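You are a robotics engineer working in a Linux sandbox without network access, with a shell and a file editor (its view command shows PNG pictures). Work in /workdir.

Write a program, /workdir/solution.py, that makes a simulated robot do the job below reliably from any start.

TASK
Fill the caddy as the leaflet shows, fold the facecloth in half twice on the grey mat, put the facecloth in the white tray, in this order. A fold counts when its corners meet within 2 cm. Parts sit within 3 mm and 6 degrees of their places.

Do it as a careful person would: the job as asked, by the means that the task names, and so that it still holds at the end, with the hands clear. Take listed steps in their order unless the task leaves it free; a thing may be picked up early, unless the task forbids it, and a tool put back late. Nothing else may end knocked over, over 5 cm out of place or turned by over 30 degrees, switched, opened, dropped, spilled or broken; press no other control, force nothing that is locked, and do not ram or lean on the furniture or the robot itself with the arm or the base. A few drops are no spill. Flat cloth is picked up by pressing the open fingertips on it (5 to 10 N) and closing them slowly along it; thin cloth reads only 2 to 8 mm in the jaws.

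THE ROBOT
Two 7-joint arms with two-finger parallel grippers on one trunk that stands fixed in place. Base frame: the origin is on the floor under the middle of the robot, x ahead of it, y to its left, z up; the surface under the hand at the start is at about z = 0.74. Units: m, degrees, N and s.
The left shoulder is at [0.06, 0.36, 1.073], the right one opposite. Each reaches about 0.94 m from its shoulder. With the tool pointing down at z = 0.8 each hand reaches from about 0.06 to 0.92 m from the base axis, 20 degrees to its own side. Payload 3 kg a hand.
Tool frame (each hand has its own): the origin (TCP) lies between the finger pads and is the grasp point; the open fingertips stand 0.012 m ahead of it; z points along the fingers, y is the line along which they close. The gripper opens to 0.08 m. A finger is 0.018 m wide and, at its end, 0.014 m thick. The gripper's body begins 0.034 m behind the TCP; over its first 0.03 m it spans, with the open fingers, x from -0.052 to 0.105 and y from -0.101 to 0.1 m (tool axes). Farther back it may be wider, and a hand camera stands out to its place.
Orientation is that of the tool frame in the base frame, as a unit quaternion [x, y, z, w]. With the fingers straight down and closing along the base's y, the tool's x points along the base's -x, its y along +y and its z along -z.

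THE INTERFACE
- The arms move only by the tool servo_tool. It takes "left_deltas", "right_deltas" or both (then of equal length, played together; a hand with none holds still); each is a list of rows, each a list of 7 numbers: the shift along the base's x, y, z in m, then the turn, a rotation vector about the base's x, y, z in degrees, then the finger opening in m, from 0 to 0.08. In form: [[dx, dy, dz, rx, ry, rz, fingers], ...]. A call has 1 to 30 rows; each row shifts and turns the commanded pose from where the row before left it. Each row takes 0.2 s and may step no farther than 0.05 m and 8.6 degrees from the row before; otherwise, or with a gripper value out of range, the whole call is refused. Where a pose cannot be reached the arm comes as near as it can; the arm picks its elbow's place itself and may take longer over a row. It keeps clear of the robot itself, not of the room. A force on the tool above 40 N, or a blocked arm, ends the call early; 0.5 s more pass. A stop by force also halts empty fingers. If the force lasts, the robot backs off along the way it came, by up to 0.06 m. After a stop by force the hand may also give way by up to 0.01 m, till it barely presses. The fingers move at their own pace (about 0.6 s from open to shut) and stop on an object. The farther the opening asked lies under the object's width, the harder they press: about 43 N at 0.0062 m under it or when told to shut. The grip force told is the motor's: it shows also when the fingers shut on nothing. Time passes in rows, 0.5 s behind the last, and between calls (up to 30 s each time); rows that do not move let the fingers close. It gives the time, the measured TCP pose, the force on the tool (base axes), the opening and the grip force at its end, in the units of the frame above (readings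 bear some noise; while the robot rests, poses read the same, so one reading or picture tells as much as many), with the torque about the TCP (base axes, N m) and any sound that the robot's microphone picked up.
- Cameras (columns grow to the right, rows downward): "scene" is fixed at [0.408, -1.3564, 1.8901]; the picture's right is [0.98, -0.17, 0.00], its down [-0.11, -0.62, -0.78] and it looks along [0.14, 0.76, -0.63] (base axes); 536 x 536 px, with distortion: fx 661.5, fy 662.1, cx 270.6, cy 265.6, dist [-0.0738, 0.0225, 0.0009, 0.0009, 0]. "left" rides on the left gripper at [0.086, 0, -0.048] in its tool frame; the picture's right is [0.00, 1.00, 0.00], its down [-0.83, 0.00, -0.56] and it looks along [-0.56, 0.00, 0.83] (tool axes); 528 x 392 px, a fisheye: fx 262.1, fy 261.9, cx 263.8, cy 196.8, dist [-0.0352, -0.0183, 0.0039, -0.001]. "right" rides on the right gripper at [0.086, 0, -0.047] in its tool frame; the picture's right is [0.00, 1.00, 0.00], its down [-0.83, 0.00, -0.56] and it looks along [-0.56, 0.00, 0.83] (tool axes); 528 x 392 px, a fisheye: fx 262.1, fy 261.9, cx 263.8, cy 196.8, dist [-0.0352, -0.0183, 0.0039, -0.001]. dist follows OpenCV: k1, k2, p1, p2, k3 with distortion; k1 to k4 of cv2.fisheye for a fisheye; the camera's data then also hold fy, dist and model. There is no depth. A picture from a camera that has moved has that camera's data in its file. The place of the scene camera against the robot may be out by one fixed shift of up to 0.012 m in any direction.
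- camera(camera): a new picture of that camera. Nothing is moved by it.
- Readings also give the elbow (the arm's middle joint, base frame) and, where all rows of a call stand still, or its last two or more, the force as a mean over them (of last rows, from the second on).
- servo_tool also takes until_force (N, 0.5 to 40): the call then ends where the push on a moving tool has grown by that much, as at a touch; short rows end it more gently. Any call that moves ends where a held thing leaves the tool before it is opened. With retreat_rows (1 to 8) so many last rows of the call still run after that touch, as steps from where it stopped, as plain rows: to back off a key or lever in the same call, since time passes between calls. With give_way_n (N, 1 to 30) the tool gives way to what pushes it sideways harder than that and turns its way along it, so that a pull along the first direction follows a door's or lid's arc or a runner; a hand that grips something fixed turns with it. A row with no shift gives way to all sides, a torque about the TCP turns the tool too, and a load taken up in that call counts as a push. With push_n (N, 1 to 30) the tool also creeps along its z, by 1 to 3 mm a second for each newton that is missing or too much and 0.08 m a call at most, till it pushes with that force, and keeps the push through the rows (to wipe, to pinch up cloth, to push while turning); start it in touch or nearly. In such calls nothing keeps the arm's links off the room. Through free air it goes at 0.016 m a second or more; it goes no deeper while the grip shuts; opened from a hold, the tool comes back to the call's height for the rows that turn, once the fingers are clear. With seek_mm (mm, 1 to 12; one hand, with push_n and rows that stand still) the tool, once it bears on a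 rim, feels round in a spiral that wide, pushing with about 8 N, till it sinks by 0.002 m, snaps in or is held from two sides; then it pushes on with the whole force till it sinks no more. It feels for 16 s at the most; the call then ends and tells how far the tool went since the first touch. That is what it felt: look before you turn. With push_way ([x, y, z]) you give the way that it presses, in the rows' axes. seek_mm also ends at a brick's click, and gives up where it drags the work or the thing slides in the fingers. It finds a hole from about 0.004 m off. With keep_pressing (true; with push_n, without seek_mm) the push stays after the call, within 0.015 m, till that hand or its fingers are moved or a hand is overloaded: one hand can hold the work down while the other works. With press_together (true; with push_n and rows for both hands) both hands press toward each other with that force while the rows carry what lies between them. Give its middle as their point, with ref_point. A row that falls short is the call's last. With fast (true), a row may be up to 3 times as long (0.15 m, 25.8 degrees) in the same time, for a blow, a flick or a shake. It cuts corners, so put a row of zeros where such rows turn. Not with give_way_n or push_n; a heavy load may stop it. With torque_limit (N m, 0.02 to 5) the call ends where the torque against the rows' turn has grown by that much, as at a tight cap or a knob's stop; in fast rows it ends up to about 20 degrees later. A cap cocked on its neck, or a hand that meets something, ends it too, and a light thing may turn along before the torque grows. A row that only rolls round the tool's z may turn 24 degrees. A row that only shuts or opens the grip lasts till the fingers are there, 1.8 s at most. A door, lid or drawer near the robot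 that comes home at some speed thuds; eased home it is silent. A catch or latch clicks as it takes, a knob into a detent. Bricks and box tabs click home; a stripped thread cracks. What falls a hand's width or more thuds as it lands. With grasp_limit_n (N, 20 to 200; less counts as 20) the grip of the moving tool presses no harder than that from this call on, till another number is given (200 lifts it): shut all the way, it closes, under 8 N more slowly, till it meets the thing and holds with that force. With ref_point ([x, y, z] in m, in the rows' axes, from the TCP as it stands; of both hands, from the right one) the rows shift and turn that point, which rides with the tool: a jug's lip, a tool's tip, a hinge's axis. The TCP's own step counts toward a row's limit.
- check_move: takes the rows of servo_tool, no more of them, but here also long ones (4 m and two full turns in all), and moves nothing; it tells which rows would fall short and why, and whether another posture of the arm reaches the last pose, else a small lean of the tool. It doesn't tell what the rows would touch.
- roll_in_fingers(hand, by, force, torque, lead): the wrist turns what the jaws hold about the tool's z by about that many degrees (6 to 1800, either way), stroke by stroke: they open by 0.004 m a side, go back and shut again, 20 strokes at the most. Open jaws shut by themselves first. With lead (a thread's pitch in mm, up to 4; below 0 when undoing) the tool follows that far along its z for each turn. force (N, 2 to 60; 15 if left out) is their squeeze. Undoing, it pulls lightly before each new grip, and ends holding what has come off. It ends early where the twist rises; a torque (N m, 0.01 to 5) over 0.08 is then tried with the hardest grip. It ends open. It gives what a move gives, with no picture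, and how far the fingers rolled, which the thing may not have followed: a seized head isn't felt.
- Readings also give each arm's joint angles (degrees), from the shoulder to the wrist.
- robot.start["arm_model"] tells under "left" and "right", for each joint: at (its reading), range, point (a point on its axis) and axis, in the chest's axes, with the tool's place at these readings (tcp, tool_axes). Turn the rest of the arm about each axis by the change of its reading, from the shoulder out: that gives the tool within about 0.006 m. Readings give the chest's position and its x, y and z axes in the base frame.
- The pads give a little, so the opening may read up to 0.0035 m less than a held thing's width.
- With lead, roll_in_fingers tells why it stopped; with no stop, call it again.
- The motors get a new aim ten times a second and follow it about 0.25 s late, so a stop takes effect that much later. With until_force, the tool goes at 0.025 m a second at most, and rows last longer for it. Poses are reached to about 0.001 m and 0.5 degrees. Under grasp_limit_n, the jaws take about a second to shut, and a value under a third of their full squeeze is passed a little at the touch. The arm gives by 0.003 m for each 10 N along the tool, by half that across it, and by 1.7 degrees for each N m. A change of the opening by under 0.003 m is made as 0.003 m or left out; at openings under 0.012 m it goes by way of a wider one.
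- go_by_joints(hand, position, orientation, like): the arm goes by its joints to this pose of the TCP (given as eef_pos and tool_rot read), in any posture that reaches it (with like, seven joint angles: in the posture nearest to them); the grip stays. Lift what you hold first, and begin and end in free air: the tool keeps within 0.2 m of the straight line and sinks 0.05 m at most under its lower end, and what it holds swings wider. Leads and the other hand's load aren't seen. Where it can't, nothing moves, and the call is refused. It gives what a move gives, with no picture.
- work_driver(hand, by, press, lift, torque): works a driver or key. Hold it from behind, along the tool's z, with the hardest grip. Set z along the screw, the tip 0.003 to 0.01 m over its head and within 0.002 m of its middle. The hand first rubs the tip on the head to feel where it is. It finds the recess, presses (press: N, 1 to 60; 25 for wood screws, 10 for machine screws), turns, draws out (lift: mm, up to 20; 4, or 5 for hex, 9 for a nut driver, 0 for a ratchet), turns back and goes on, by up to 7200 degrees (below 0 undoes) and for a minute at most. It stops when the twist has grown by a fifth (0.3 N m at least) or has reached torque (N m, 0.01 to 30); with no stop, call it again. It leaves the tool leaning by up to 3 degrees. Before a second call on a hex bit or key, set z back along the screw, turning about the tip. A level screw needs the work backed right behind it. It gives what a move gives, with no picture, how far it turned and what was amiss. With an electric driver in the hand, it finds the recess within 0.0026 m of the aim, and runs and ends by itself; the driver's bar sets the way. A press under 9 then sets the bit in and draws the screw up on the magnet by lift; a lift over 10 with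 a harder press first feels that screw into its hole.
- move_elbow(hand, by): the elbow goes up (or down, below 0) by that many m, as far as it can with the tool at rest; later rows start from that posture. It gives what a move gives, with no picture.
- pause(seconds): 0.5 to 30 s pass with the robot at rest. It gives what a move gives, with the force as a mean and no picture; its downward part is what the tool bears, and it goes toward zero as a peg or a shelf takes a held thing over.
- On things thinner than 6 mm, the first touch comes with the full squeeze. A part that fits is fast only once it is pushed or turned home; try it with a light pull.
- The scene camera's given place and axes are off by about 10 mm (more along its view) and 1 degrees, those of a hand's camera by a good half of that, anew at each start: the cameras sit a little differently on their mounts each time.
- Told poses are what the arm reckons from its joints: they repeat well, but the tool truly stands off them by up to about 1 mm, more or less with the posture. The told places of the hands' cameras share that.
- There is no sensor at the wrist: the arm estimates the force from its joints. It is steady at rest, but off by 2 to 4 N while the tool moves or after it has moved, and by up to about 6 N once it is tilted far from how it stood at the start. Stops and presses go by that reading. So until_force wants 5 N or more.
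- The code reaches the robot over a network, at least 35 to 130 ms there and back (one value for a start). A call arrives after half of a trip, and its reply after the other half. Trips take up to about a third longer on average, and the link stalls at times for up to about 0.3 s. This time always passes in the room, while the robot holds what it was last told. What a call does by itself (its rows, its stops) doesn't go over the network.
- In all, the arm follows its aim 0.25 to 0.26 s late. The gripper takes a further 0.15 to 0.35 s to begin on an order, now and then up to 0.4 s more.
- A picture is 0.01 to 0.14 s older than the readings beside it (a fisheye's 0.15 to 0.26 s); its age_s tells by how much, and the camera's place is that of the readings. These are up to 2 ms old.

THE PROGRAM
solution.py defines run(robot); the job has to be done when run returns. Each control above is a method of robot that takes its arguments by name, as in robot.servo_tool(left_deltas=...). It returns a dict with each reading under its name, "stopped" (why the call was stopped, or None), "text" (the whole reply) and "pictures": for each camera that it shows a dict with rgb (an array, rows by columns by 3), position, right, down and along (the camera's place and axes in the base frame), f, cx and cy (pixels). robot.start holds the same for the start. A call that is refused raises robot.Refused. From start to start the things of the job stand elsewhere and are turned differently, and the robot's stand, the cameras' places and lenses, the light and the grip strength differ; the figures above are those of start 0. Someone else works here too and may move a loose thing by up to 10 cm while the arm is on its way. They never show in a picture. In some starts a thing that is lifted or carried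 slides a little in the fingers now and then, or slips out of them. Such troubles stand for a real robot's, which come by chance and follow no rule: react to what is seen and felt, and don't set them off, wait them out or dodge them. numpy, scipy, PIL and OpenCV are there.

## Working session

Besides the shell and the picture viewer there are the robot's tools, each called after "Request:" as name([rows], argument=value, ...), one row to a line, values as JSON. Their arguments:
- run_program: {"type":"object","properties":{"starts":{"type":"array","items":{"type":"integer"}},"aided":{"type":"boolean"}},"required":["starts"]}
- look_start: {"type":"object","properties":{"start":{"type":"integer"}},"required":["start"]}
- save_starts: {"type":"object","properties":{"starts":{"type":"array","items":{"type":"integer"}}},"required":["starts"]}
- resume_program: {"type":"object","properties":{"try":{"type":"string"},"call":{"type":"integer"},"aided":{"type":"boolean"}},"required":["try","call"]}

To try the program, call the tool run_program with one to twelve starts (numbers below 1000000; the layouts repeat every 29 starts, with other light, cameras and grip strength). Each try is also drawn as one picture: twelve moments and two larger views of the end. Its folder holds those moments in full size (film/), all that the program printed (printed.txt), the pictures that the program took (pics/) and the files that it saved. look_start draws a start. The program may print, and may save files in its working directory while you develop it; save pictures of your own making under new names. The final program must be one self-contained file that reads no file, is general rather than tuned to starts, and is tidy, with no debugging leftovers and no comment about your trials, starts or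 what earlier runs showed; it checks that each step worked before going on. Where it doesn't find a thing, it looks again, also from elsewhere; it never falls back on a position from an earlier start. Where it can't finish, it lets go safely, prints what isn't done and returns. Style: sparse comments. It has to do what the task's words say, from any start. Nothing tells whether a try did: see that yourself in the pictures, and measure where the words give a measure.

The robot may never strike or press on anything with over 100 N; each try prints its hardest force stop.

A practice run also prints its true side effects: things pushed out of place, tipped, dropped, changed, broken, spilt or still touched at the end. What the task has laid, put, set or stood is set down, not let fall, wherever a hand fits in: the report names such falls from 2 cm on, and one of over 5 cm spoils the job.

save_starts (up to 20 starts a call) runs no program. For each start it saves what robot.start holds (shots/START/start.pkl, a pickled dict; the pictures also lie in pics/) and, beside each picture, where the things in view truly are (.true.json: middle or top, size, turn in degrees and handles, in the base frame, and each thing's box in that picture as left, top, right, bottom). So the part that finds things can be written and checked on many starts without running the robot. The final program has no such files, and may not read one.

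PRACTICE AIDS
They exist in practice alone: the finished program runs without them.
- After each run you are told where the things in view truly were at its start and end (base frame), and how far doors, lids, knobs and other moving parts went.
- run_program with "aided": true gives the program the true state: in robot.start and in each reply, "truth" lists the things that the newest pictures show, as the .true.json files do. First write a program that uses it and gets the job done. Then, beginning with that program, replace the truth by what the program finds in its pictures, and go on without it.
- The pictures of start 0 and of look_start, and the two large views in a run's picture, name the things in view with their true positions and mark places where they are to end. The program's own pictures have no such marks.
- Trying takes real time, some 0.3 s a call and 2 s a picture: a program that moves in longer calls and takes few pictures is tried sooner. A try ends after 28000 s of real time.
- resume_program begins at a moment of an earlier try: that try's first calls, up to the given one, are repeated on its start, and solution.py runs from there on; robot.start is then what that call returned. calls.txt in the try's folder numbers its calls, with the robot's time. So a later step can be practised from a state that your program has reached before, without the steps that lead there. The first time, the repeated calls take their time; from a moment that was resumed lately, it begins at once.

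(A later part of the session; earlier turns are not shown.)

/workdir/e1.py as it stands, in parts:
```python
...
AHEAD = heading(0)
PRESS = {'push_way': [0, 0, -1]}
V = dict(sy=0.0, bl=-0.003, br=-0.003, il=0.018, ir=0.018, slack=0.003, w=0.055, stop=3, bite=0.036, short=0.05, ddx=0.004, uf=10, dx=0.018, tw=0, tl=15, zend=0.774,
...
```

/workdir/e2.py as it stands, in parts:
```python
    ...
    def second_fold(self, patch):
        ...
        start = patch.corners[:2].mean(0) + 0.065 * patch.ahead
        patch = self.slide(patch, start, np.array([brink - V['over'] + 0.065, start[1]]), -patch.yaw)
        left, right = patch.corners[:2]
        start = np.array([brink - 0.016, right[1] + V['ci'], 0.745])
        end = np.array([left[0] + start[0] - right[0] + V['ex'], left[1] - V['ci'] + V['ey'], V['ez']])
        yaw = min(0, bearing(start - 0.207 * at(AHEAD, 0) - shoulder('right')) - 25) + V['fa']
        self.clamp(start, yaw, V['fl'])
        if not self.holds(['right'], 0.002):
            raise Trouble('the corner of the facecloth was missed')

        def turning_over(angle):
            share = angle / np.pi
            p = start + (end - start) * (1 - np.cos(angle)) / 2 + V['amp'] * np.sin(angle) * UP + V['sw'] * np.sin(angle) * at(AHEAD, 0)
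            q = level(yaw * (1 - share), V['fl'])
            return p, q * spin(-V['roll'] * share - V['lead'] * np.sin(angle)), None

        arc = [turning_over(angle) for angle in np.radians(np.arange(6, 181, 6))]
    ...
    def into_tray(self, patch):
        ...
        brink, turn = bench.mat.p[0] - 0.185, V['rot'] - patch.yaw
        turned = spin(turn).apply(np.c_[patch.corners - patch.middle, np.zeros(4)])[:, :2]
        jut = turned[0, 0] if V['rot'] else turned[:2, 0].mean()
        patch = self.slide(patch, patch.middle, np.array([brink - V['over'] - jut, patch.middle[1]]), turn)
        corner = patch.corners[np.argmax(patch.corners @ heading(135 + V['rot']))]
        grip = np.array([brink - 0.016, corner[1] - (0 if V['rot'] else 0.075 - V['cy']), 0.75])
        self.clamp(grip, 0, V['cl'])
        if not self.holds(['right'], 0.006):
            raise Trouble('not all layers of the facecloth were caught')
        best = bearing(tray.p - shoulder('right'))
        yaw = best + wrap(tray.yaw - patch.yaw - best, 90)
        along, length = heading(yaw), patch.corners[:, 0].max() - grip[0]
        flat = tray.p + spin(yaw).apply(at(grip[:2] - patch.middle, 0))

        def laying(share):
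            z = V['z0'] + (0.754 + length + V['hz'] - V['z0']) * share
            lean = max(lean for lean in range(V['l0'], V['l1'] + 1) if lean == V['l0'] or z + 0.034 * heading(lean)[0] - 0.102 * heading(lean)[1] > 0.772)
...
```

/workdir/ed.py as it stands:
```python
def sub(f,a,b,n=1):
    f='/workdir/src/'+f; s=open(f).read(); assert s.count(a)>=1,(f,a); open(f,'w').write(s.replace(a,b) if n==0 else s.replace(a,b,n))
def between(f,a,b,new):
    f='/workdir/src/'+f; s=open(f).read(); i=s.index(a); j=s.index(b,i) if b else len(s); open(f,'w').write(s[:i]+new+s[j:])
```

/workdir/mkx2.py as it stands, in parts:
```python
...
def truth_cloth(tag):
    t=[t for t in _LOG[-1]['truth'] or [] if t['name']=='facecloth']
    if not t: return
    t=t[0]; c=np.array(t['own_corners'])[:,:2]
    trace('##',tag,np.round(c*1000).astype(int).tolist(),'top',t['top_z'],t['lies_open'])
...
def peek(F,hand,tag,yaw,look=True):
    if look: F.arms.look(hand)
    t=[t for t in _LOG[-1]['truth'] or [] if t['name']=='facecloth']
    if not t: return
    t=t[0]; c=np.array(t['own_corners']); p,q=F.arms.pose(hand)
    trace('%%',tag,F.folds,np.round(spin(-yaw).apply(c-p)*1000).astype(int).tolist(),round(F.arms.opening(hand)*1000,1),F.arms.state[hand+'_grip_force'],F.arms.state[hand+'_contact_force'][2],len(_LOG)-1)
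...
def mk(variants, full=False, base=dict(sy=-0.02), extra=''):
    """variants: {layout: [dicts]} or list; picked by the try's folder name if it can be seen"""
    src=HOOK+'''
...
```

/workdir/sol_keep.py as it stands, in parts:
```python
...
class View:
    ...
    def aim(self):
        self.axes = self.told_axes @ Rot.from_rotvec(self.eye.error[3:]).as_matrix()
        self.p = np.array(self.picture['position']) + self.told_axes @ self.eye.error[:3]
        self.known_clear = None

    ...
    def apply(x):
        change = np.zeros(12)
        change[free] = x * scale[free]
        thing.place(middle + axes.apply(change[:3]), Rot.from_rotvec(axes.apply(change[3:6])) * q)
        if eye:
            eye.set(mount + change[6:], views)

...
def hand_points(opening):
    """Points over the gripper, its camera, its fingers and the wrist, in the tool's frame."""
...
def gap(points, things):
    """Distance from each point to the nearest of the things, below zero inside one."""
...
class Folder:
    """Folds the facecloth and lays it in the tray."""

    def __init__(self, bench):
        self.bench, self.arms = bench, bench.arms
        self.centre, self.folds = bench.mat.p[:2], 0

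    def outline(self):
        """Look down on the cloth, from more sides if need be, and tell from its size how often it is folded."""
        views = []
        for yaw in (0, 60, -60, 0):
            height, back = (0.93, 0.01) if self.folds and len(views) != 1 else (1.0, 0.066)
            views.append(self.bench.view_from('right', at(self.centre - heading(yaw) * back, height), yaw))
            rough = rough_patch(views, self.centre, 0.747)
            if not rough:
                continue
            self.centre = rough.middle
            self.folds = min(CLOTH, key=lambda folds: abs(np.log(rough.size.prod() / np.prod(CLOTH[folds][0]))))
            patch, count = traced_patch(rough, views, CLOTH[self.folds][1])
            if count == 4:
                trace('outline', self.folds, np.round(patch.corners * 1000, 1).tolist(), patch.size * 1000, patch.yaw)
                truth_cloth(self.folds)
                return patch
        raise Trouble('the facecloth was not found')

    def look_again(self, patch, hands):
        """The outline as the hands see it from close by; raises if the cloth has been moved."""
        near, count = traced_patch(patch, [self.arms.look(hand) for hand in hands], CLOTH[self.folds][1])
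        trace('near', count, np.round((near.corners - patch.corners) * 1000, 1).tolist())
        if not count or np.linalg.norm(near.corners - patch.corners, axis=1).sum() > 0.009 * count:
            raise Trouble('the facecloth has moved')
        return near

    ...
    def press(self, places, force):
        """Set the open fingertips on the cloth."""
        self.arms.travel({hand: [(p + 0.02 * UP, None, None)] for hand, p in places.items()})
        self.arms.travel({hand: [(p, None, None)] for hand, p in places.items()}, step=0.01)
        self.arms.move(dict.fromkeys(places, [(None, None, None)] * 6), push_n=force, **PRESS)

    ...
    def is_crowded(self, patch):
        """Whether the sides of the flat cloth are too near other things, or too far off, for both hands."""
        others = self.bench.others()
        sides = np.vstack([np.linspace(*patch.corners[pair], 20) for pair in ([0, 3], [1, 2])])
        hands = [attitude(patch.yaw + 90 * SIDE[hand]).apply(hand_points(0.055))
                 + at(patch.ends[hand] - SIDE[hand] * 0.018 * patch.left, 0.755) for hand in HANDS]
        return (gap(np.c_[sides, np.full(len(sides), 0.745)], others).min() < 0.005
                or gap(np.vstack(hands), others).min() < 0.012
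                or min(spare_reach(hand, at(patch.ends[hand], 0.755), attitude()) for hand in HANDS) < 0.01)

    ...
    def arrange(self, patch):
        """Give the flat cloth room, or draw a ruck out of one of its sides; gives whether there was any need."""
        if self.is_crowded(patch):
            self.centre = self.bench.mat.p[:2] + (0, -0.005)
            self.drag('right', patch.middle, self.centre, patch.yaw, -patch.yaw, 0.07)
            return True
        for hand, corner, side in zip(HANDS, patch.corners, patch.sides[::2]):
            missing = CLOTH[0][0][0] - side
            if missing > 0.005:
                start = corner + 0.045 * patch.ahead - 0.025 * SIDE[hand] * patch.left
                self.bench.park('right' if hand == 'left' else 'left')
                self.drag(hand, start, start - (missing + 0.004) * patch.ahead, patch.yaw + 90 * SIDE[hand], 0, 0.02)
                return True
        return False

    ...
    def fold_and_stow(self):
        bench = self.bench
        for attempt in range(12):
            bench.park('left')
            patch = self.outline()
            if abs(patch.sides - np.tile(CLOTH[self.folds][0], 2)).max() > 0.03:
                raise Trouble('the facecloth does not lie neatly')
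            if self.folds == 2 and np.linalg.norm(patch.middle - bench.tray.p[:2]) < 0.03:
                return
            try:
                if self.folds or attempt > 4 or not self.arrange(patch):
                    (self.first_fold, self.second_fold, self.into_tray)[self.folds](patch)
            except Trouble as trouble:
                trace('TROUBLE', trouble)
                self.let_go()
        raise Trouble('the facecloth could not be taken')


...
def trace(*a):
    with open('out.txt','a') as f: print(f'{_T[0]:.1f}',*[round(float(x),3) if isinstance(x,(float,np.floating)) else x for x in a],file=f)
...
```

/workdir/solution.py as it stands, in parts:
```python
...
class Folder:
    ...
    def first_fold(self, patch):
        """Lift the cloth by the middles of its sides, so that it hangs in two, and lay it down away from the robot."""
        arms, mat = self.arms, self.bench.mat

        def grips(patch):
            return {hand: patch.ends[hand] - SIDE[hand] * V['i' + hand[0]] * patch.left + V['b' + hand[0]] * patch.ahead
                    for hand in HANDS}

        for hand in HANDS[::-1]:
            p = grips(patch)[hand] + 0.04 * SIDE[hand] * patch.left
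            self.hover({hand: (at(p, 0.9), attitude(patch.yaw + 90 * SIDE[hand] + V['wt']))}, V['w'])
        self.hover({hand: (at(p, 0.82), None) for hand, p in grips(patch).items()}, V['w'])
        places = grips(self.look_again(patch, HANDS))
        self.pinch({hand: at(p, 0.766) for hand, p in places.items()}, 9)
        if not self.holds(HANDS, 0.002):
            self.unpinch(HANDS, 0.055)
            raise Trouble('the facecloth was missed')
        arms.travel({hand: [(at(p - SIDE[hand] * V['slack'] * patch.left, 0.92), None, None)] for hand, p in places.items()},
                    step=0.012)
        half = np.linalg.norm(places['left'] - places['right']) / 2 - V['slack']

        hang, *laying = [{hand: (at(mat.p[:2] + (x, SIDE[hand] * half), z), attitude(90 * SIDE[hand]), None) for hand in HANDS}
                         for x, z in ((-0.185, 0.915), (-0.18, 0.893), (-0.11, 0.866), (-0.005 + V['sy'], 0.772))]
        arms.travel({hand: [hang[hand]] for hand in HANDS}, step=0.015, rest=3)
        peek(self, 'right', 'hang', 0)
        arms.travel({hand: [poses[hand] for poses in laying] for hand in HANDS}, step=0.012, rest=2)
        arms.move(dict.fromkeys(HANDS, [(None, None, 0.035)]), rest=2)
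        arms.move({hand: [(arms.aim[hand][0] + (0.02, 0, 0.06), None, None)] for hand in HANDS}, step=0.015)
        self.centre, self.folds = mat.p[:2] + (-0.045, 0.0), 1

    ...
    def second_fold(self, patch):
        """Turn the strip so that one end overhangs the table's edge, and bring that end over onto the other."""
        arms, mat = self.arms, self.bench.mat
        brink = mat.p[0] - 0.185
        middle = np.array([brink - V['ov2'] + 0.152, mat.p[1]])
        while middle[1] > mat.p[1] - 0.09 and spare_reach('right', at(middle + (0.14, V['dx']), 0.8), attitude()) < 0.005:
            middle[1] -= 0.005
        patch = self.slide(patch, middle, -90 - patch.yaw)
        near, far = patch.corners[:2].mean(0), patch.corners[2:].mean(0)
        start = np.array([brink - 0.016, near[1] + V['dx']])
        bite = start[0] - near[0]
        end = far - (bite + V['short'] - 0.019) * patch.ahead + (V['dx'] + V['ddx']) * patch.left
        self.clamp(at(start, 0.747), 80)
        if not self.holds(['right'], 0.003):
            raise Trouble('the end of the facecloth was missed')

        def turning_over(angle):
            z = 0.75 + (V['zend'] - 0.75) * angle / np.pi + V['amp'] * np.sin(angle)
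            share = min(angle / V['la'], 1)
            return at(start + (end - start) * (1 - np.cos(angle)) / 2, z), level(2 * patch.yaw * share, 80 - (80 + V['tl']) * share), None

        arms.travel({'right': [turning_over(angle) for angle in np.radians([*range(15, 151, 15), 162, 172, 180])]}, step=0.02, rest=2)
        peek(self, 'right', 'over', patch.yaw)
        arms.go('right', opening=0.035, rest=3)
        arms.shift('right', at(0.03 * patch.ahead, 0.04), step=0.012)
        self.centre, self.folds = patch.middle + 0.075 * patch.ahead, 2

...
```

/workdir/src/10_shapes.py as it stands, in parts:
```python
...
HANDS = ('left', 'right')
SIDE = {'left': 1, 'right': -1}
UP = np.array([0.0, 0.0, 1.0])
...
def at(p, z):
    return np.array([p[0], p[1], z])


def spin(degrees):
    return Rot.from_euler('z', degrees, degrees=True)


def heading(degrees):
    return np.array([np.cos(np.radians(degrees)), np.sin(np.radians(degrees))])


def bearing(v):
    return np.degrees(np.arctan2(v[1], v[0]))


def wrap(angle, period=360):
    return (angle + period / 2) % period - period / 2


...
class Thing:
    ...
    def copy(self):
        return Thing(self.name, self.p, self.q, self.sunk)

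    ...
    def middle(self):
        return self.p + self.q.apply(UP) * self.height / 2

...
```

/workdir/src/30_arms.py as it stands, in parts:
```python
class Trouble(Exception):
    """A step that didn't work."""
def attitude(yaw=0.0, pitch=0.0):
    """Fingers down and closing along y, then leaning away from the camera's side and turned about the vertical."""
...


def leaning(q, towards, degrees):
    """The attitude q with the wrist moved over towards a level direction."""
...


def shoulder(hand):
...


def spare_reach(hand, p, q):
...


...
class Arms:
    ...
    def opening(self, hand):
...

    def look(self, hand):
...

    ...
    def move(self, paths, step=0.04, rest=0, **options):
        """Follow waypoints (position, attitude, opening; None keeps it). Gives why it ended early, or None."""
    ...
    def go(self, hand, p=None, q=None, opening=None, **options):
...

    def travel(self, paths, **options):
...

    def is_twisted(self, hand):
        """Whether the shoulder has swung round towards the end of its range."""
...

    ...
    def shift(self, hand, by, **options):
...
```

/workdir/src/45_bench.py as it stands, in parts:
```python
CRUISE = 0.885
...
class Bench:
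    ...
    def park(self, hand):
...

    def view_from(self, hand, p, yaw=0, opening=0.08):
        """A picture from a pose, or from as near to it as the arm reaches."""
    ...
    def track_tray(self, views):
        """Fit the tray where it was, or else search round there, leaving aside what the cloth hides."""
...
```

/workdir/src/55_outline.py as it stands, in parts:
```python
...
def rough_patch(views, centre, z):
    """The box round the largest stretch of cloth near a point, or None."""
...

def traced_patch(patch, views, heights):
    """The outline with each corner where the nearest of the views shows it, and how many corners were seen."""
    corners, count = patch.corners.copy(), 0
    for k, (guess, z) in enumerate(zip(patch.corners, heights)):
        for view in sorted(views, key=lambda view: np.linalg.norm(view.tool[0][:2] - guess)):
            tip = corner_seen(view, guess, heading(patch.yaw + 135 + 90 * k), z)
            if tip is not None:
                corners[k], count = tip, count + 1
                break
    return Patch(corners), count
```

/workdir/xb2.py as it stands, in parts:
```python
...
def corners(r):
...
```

View /workdir/v/m.png

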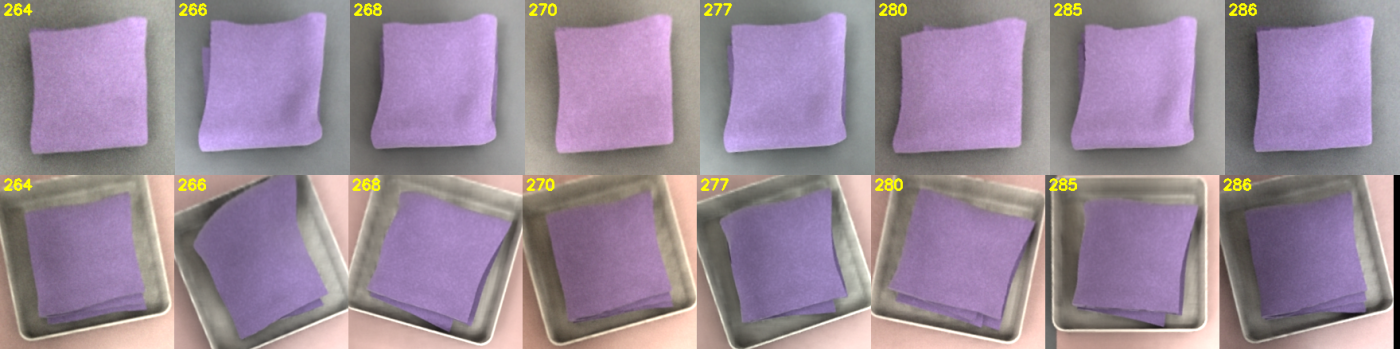

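```bash
cd /workdir && cat > src/60_cloth.py <<'EOF'


# By the number of folds: the size of the cloth's outline and the height of its corners.
CLOTH = {0: ((0.284, 0.301), 0.744), 1: ((0.148, 0.303), 0.748), 2: ((0.15, 0.16), 0.754)}
OVERHANG = 0.035
PRESS = {'push_way': [0, 0, -1]}
V = dict(sy=0.0, bl=-0.002, br=-0.002, stop=3, short=0.037, ddx=-0.002, dx=0.02, pl=20, lo=0.026,
         cy=0.03, ub=0.012, hb=0.03, hz=0.01, z0=0.785, l1=45, l0=30, ro=0.04)


def level(yaw, lean):
    """The right hand with its fingers closing along a bearing, leaning back from it."""
    return leaning(attitude(yaw + 90), -heading(yaw), lean)


class Folder:
    """Folds the facecloth and lays it in the tray."""

    def __init__(self, bench):
        self.bench, self.arms, self.mat = bench, bench.arms, bench.mat.p[:2]
        self.brink = self.mat[0] - 0.185
        self.centre, self.folds = self.mat, 0
        self.hem = 180  # the bearing of the side that the first fold leaves open

    def outline(self):
        """Look down on the cloth, from more sides if need be, and tell from its size how often it is folded."""
        views = []
        for yaw in (0, 60, -60, 0):
            height, back = (0.93, 0.01) if self.folds == 2 and len(views) != 1 else (1.0, 0.066)
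            views.append(self.bench.view_from('right', at(self.centre - heading(yaw) * back, height), yaw))
            rough = rough_patch(views, self.centre, 0.747)
            if not rough:
                continue
            self.centre = rough.middle
            self.folds = min(CLOTH, key=lambda folds: abs(np.log(rough.size.prod() / np.prod(CLOTH[folds][0]))))
            size, z = CLOTH[self.folds]
            patch, count = traced_patch(rough, views, z)
            if count == 4:
                trace('outline', self.folds, np.round(patch.corners * 1000, 1).tolist(), patch.size * 1000, patch.yaw)
                truth_cloth(self.folds)
                if abs(np.sort(patch.sides) - np.repeat(size, 2)).max() > 0.03:
                    raise Trouble('the facecloth does not lie neatly')
                self.hem += wrap(patch.yaw + 90 * patch.size.argmin() - self.hem, 180 if self.folds == 1 else 90)
                return patch
        raise Trouble('the facecloth was not found')

    def look_again(self, patch):
        """The outline as both hands see it from close by; raises if the cloth has been moved."""
        near, _ = traced_patch(patch, [self.arms.look(hand) for hand in HANDS], CLOTH[self.folds][1])
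        trace('near', _, np.round((near.corners - patch.corners) * 1000, 1).tolist())
        if not any(0 < shift < 0.012 for shift in np.linalg.norm(near.corners - patch.corners, axis=1)):
            raise Trouble('the facecloth has moved')
        return near

    def hover(self, poses, opening):
        arms = self.arms
        arms.travel({hand: [(at(arms.aim[hand][0], max(arms.aim[hand][0][2], CRUISE)), None, None),
                            (at(p, CRUISE), q, opening), (p, None, None)] for hand, (p, q) in poses.items()},
                    rest=2, grasp_limit_n=200)

    def press(self, places, force):
        """Set the open fingertips on the cloth."""
        z = 0.766 + 0.0075 * self.folds
        self.arms.travel({hand: [(at(p, z + 0.02), None, None)] for hand, p in places.items()})
        self.arms.travel({hand: [(at(p, z), None, None)] for hand, p in places.items()}, step=0.01)
        self.arms.move(dict.fromkeys(places, [(None, None, None)] * 6), push_n=force, **PRESS)

    def pinch(self, places):
        """Press on the cloth and gather it between the fingers of both hands; if one misses, spread it out again."""
        arms = self.arms
        self.press(places, 9)
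        closing = [(None, None, opening) for opening in np.linspace(0.055, 0, 11)[1:]]
        arms.move(dict.fromkeys(HANDS, closing), rest=3, push_n=9, **PRESS)
        arms.move(dict.fromkeys(HANDS, [(None, None, 0)]), rest=2)
        trace('holds', [self.arms.opening(hand) for hand in HANDS])
        if min(arms.opening(hand) for hand in HANDS) < 0.002:
            spreading = [(None, None, opening) for opening in np.linspace(0.025, 0.059, 9)]
            arms.move(dict.fromkeys(HANDS, [(None, None, 0)] * 4), push_n=10, **PRESS)
            arms.move(dict.fromkeys(HANDS, spreading), rest=3, push_n=10, **PRESS)
            arms.move({hand: [(arms.aim[hand][0] + 0.07 * UP, None, None)] for hand in HANDS}, step=0.015)
            raise Trouble('the facecloth was missed')

    def drag(self, hand, start, end, yaw, turn, opening=0.07):
        """Press the fingertips on the cloth, turn it and draw it along."""
        arms, q = self.arms, attitude(yaw + turn)
        self.hover({hand: (at(start, 0.85), attitude(yaw))}, opening)
        self.press({hand: start}, 8)
        way = [(None, q, None)] * bool(self.folds) + [(at(end, arms.aim[hand][0][2]), q, None)]
        arms.move({hand: way}, step=0.005, push_n=8, **PRESS)
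        arms.shift(hand, 0.07 * UP, step=0.015)

    def is_crowded(self, patch):
        """Whether the sides of the flat cloth are too near other things, or too far off, for both hands."""
        others = self.bench.others()
        sides = np.vstack([np.linspace(*patch.corners[pair], 20) for pair in ([0, 3], [1, 2])])
        hands = [attitude(patch.yaw + 90 * SIDE[hand]).apply(hand_points(0.055))
                 + at(patch.ends[hand] - SIDE[hand] * 0.018 * patch.left, 0.755) for hand in HANDS]
        return (gap(np.c_[sides, np.full(len(sides), 0.745)], others).min() < 0.005
                or gap(np.vstack(hands), others).min() < 0.012
                or min(spare_reach(hand, at(patch.ends[hand], 0.755), attitude()) for hand in HANDS) < 0.01)

    def arrange(self, patch):
        """Give the flat cloth room, or draw a ruck out of one of its sides; gives whether there was any need."""
        if self.is_crowded(patch):
            self.centre = self.mat + (0, -0.005)
            self.drag('right', patch.middle, self.centre, patch.yaw, -patch.yaw)
            return True
        for hand, corner, side in zip(HANDS, patch.corners, patch.sides[::2]):
            missing = CLOTH[0][0][0] - side
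            if missing > 0.005:
                start = corner + 0.045 * patch.ahead - 0.025 * SIDE[hand] * patch.left
                self.bench.park('right' if hand == 'left' else 'left')
                self.drag(hand, start, start - (missing + 0.004) * patch.ahead, patch.yaw + 90 * SIDE[hand], 0, 0.02)
                return True
        return False

    def first_fold(self, patch):
        """Lift the cloth by the middles of its sides, so that it hangs in two, and lay it down away from the robot."""
        arms = self.arms

        def grips(patch):
            return {hand: patch.ends[hand] - SIDE[hand] * 0.018 * patch.left + V['b' + hand[0]] * patch.ahead for hand in HANDS}

        for hand in HANDS[::-1]:
            p = grips(patch)[hand] + 0.04 * SIDE[hand] * patch.left
            self.hover({hand: (at(p, 0.9), attitude(patch.yaw + 90 * SIDE[hand]))}, 0.055)
        self.hover({hand: (at(p, 0.82), None) for hand, p in grips(patch).items()}, 0.055)
        places = grips(self.look_again(patch))
        self.pinch(places)
        arms.travel({hand: [(at(p - SIDE[hand] * 0.003 * patch.left, 0.92), None, None)] for hand, p in places.items()},
                    step=0.012)
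        half = np.linalg.norm(places['left'] - places['right']) / 2 - 0.003
        # The way down is shallow at first, so that the hems trail and don't tuck under.
        ways = {hand: [(at(self.mat + (x, SIDE[hand] * half), z), attitude(90 * SIDE[hand]), None)
                       for x, z in ((-0.185, 0.915), (-0.18, 0.893), (-0.11, 0.866), (-0.005, 0.772))] for hand in HANDS}
        arms.travel({hand: way[:1] for hand, way in ways.items()}, step=0.015, rest=3)
        arms.travel({hand: way[1:] for hand, way in ways.items()}, step=0.012, rest=2)
        arms.move(dict.fromkeys(HANDS, [(None, None, 0.035)]), rest=2)
        arms.move({hand: [(arms.aim[hand][0] + (0.02, 0, 0.06), None, None)] for hand in HANDS}, step=0.015)
        self.centre, self.folds, self.hem = self.mat + (-0.05, 0), 1, 180

    def slide_out(self, patch, hem, y):
        """Turn the folded cloth and slide it till its near end overhangs the table's edge; gives its outline there."""
        length = patch.size[round((self.hem + 90 - patch.yaw) / 90) % 2]
        end = np.array([self.brink - OVERHANG + length / 2, y])
        for _ in range(4):
            turn, off = wrap(hem - self.hem), patch.corners[2:].mean(0) - end - (length / 2, 0)
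            trace('off', turn, off * 1000)
            if abs(turn) < 5 and abs(off[0]) < 0.007 and abs(off[1]) < 0.03:
                return patch
            self.drag('right', patch.middle, end, -turn / 2, turn)
            self.centre, self.hem = end, self.hem + turn
            patch = self.outline()
        raise Trouble("the facecloth could not be slid to the table's edge")

    def clamp(self, p, lean):
        """Take all layers of the overhang by their faces; bend them up to a lean before squeezing, so they don't shear."""
        arms, before = self.arms, p - (0.045, 0, 0)
        way_in = [(at(p, 0.95), level(0, 0), 0.08), (at(before, 0.9), level(0, 80), None), (before, None, None)]
        arms.travel({'right': way_in})
        arms.travel({'right': [(p, None, None)]}, step=0.015)
        arms.move({'right': [(None, None, opening) for opening in np.linspace(0.07, V['lo'], 6)]}, rest=1)
        for_bend = [(p + (0.04 * (a - np.sin(a)) + 0.016 * (1 - np.cos(a)), 0, 0.04 * (1 - np.cos(a)) + 0.012 * np.sin(a)),
                     level(0, 90 - np.degrees(a)), None) for a in np.radians(np.arange(17, 91 - lean, 7))]
        arms.travel({'right': for_bend + [(None, None, None)]})
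        arms.go('right', opening=0, rest=4)
        peek(self, 'right', 'clamp', 0)
        if arms.opening('right') < 0.0033 * self.folds:
            arms.move({'right': [(None, None, 0.03), *for_bend[::-1], (p, level(0, 80), 0.08)]}, step=0.015, rest=3)
            arms.move({'right': [(before, None, None), *way_in[1::-1]]}, step=0.02)
            raise Trouble('not all layers of the facecloth were caught')

    def second_fold(self, patch):
        """Turn the strip so that one end overhangs the table's edge, and bring that end over onto the other."""
        arms = self.arms
        y = next((y for y in self.mat[1] - np.arange(0, 0.09, 0.005)
                  if spare_reach('right', np.array([self.brink + 0.262, y + V['dx'], 0.8]), attitude()) > 0.005), self.mat[1] - 0.09)
        patch = self.slide_out(patch, 90, y)
        near, far = patch.corners[:2].mean(0), patch.corners[2:].mean(0)
        start = np.array([self.brink - 0.016, near[1] + V['dx']])
        end = far - (start[0] - near[0] + V['short'] - 0.019) * patch.ahead + (V['dx'] + V['ddx']) * patch.left

        def turning_over(angle):
            z, share = 0.75 + 0.024 * angle / np.pi + 0.1 * np.sin(angle), min(angle / 2.3, 1)
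            p = start + (end - start) * (1 - np.cos(angle)) / 2
            return at(p, z), level(2 * patch.yaw * share, 80 * (1 - share)), None

        self.clamp(at(start, 0.747), 80)
        arms.travel({'right': [turning_over(angle) for angle in np.radians([*range(15, 151, 15), 162, 172, 180])]},
                    step=0.02, rest=2)
        arms.go('right', opening=0.035, rest=3)
        arms.shift('right', at(0.03 * patch.ahead, 0.04), step=0.012)
        self.centre, self.folds = patch.middle + 0.075 * patch.ahead, 2

    def laying(self, patch, grip):
        """The poses that lay the hanging cloth down square in the middle of the tray, its spine first."""
        tray = self.bench.tray
        outward = bearing(tray.p - shoulder('right'))
        yaw = outward + wrap(tray.yaw - patch.yaw - outward, 90)
        flat = tray.p[:2] + spin(yaw).apply(at(grip[:2] - patch.middle, 0))[:2]
        length = patch.corners[:, 0].max() - grip[0]
        first = at(flat + (length - V['hb']) * heading(yaw), 0.754 + V['hz'] + length)
        poses = []
        for p in np.linspace(first, at(flat + V['ub'] * heading(yaw), V['z0']), 9):
            lean = next((lean for lean in range(V['l1'], V['l0'], -1) if p[2] + heading(lean) @ (0.034, -0.102) > 0.772), V['l0'])
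            q = level(yaw, lean)
            poses.append((p - at(heading(outward), 0) * max(0, 0.005 - spare_reach('right', p, q)), q, None))
        return poses, yaw

    def into_tray(self, patch):
        """Slide the open end over the table's edge, take it there and lay the cloth in the tray."""
        arms, bench, tray = self.arms, self.bench, self.bench.tray
        bench.track_tray([bench.view_from('right', at(tray.p + (-0.06, 0.03, 0), 0.95))])
        patch = self.slide_out(patch, -90, np.clip(patch.middle[1], self.mat[1] - 0.09, self.mat[1] + 0.03))
        grip = np.array([self.brink - 0.016, patch.corners[:2, 1].mean() - V['cy'], 0.75])
        self.clamp(grip, V['pl'])
        high = self.laying(patch, grip)[0][0][0][2] + 0.055
        arms.travel({'right': [(grip + (0.035, 0, 0.07), None, None), (at(grip + (0.08, 0, 0), high), level(0, 0), None)]},
                    step=0.012, rest=2)
        for _ in range(3):
            (poses, yaw), planned = self.laying(patch, grip), tray.copy()
            arms.travel({'right': [(at(tray.p[:2] - 0.06 * heading(yaw), high), level(yaw, 10), None)]}, step=0.02, rest=2)
            bench.track_tray([arms.look('right')])
            trace('tray', tray.support, (tray.p - planned.p) * 1000, wrap(tray.yaw - planned.yaw, 90))
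            if np.linalg.norm(tray.p - planned.p) < 0.02:
                break
        if arms.opening('right') < 0.006:
            raise Trouble('the facecloth slipped')
        poses, yaw = self.laying(patch, grip)
        arms.travel({'right': [(at(poses[0][0], high), poses[0][1], None)]}, step=0.02, rest=3)
        arms.travel({'right': poses}, step=0.01, rest=1)
        peek(self, 'right', 'laid', yaw)
        arms.move({'right': [(None, None, opening) for opening in np.linspace(0.02, V['ro'], 4)]}, rest=2)
        arms.shift('right', -0.06 * arms.aim['right'][1].apply(UP), step=0.01)
        arms.go('right', at(arms.aim['right'][0], 0.93), level(yaw, 0))
        self.centre = tray.p[:2]

    def let_go(self):
        """Lay what the hands still hold down on the mat, drawing it towards the robot."""
        arms = self.arms
        hands = [hand for hand in HANDS if arms.asked[hand] == 0]
        if not hands:
            return
        sides = {hand: self.mat[1] + 0.13 * SIDE[hand] * (len(hands) - 1) for hand in hands}
        arms.move({hand: [(at(arms.aim[hand][0], 0.94), None, None), (None, attitude(90 * SIDE['left' if len(hands) == 1 else hand]), None),
                          ((self.mat[0], y, 0.94), None, None), ((self.mat[0], y, 0.9), None, None)]
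                   for hand, y in sides.items()}, step=0.02)
        arms.move({hand: [((self.mat[0] - 0.115, y, 0.778), None, None)] for hand, y in sides.items()}, step=0.01, rest=1)
        arms.move(dict.fromkeys(hands, [(None, None, 0.04)]), rest=3)
        arms.move({hand: [(arms.aim[hand][0] + (-0.02, 0, 0.07), None, None)] for hand in hands}, step=0.015)
        self.centre = self.mat

    def is_in_tray(self):
        tray = self.bench.tray
        if np.linalg.norm(self.centre - tray.p[:2]) > 0.05:
            return False
        views = [self.bench.view_from('right', at(tray.p[:2] - 0.02 * heading(yaw), 0.93), yaw) for yaw in (0, 50)]
        patch = rough_patch(views, tray.p, 0.755)
        self.bench.track_tray(views)
        if patch: trace('outline', 2, np.round(patch.corners * 1000, 1).tolist(), patch.size * 1000, patch.yaw, 'IN', (patch.middle - tray.p[:2]) * 1000, tray.yaw)
        truth_cloth(2)
        return bool(patch) and np.linalg.norm(patch.middle - tray.p[:2]) < 0.03

    def fold_and_stow(self):
        bench = self.bench
        for attempt in range(V.get('n', 12)):
            bench.park('left')
            if self.arms.is_twisted('right'):
                bench.park('right')
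            if self.is_in_tray():
                return
            patch = self.outline()
            if self.folds >= V['stop']: return
            try:
                if self.folds or attempt > 4 or not self.arrange(patch):
                    (self.first_fold, self.second_fold, self.into_tray)[self.folds](patch)
            except Trouble as trouble:
                trace('TROUBLE', trouble)
                if V.get('quit'): return
                self.let_go()
        raise Trouble('the facecloth could not be taken')
EOF
cat > e5.py <<'EOF'
from ed import *
f='55_outline.py'
sub(f,"def traced_patch(patch, views, heights):","def traced_patch(patch, views, z):")
sub(f,"for k, (guess, z) in enumerate(zip(patch.corners, heights)):","for k, guess in enumerate(patch.corners):")
EOF
python3 e5.py; grep -n "def wrap" -A4 src/10_shapes.py; grep -n "def heading" -A3 src/10_shapes.py;  python3 -c "
from mkx2 import *
mk({293:dict(),295:dict(),297:dict(pl=40),299:dict(pl=40),306:dict(cy=0.04),309:dict(cy=0.04,pl=40),314:dict(pl=0),315:dict(l1=55),288:dict(lo=0.032),289:dict(lo=0.022)},base=dict(snap=0,quit=1,n=6))"
```

```text
79:def wrap(angle, period=360):
80-    return (angle + period / 2) % period - period / 2
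81-
82-
83-def section(size):
71:def heading(degrees):
72-    return np.array([np.cos(np.radians(degrees)), np.sin(np.radians(degrees))])
73-
74-
```

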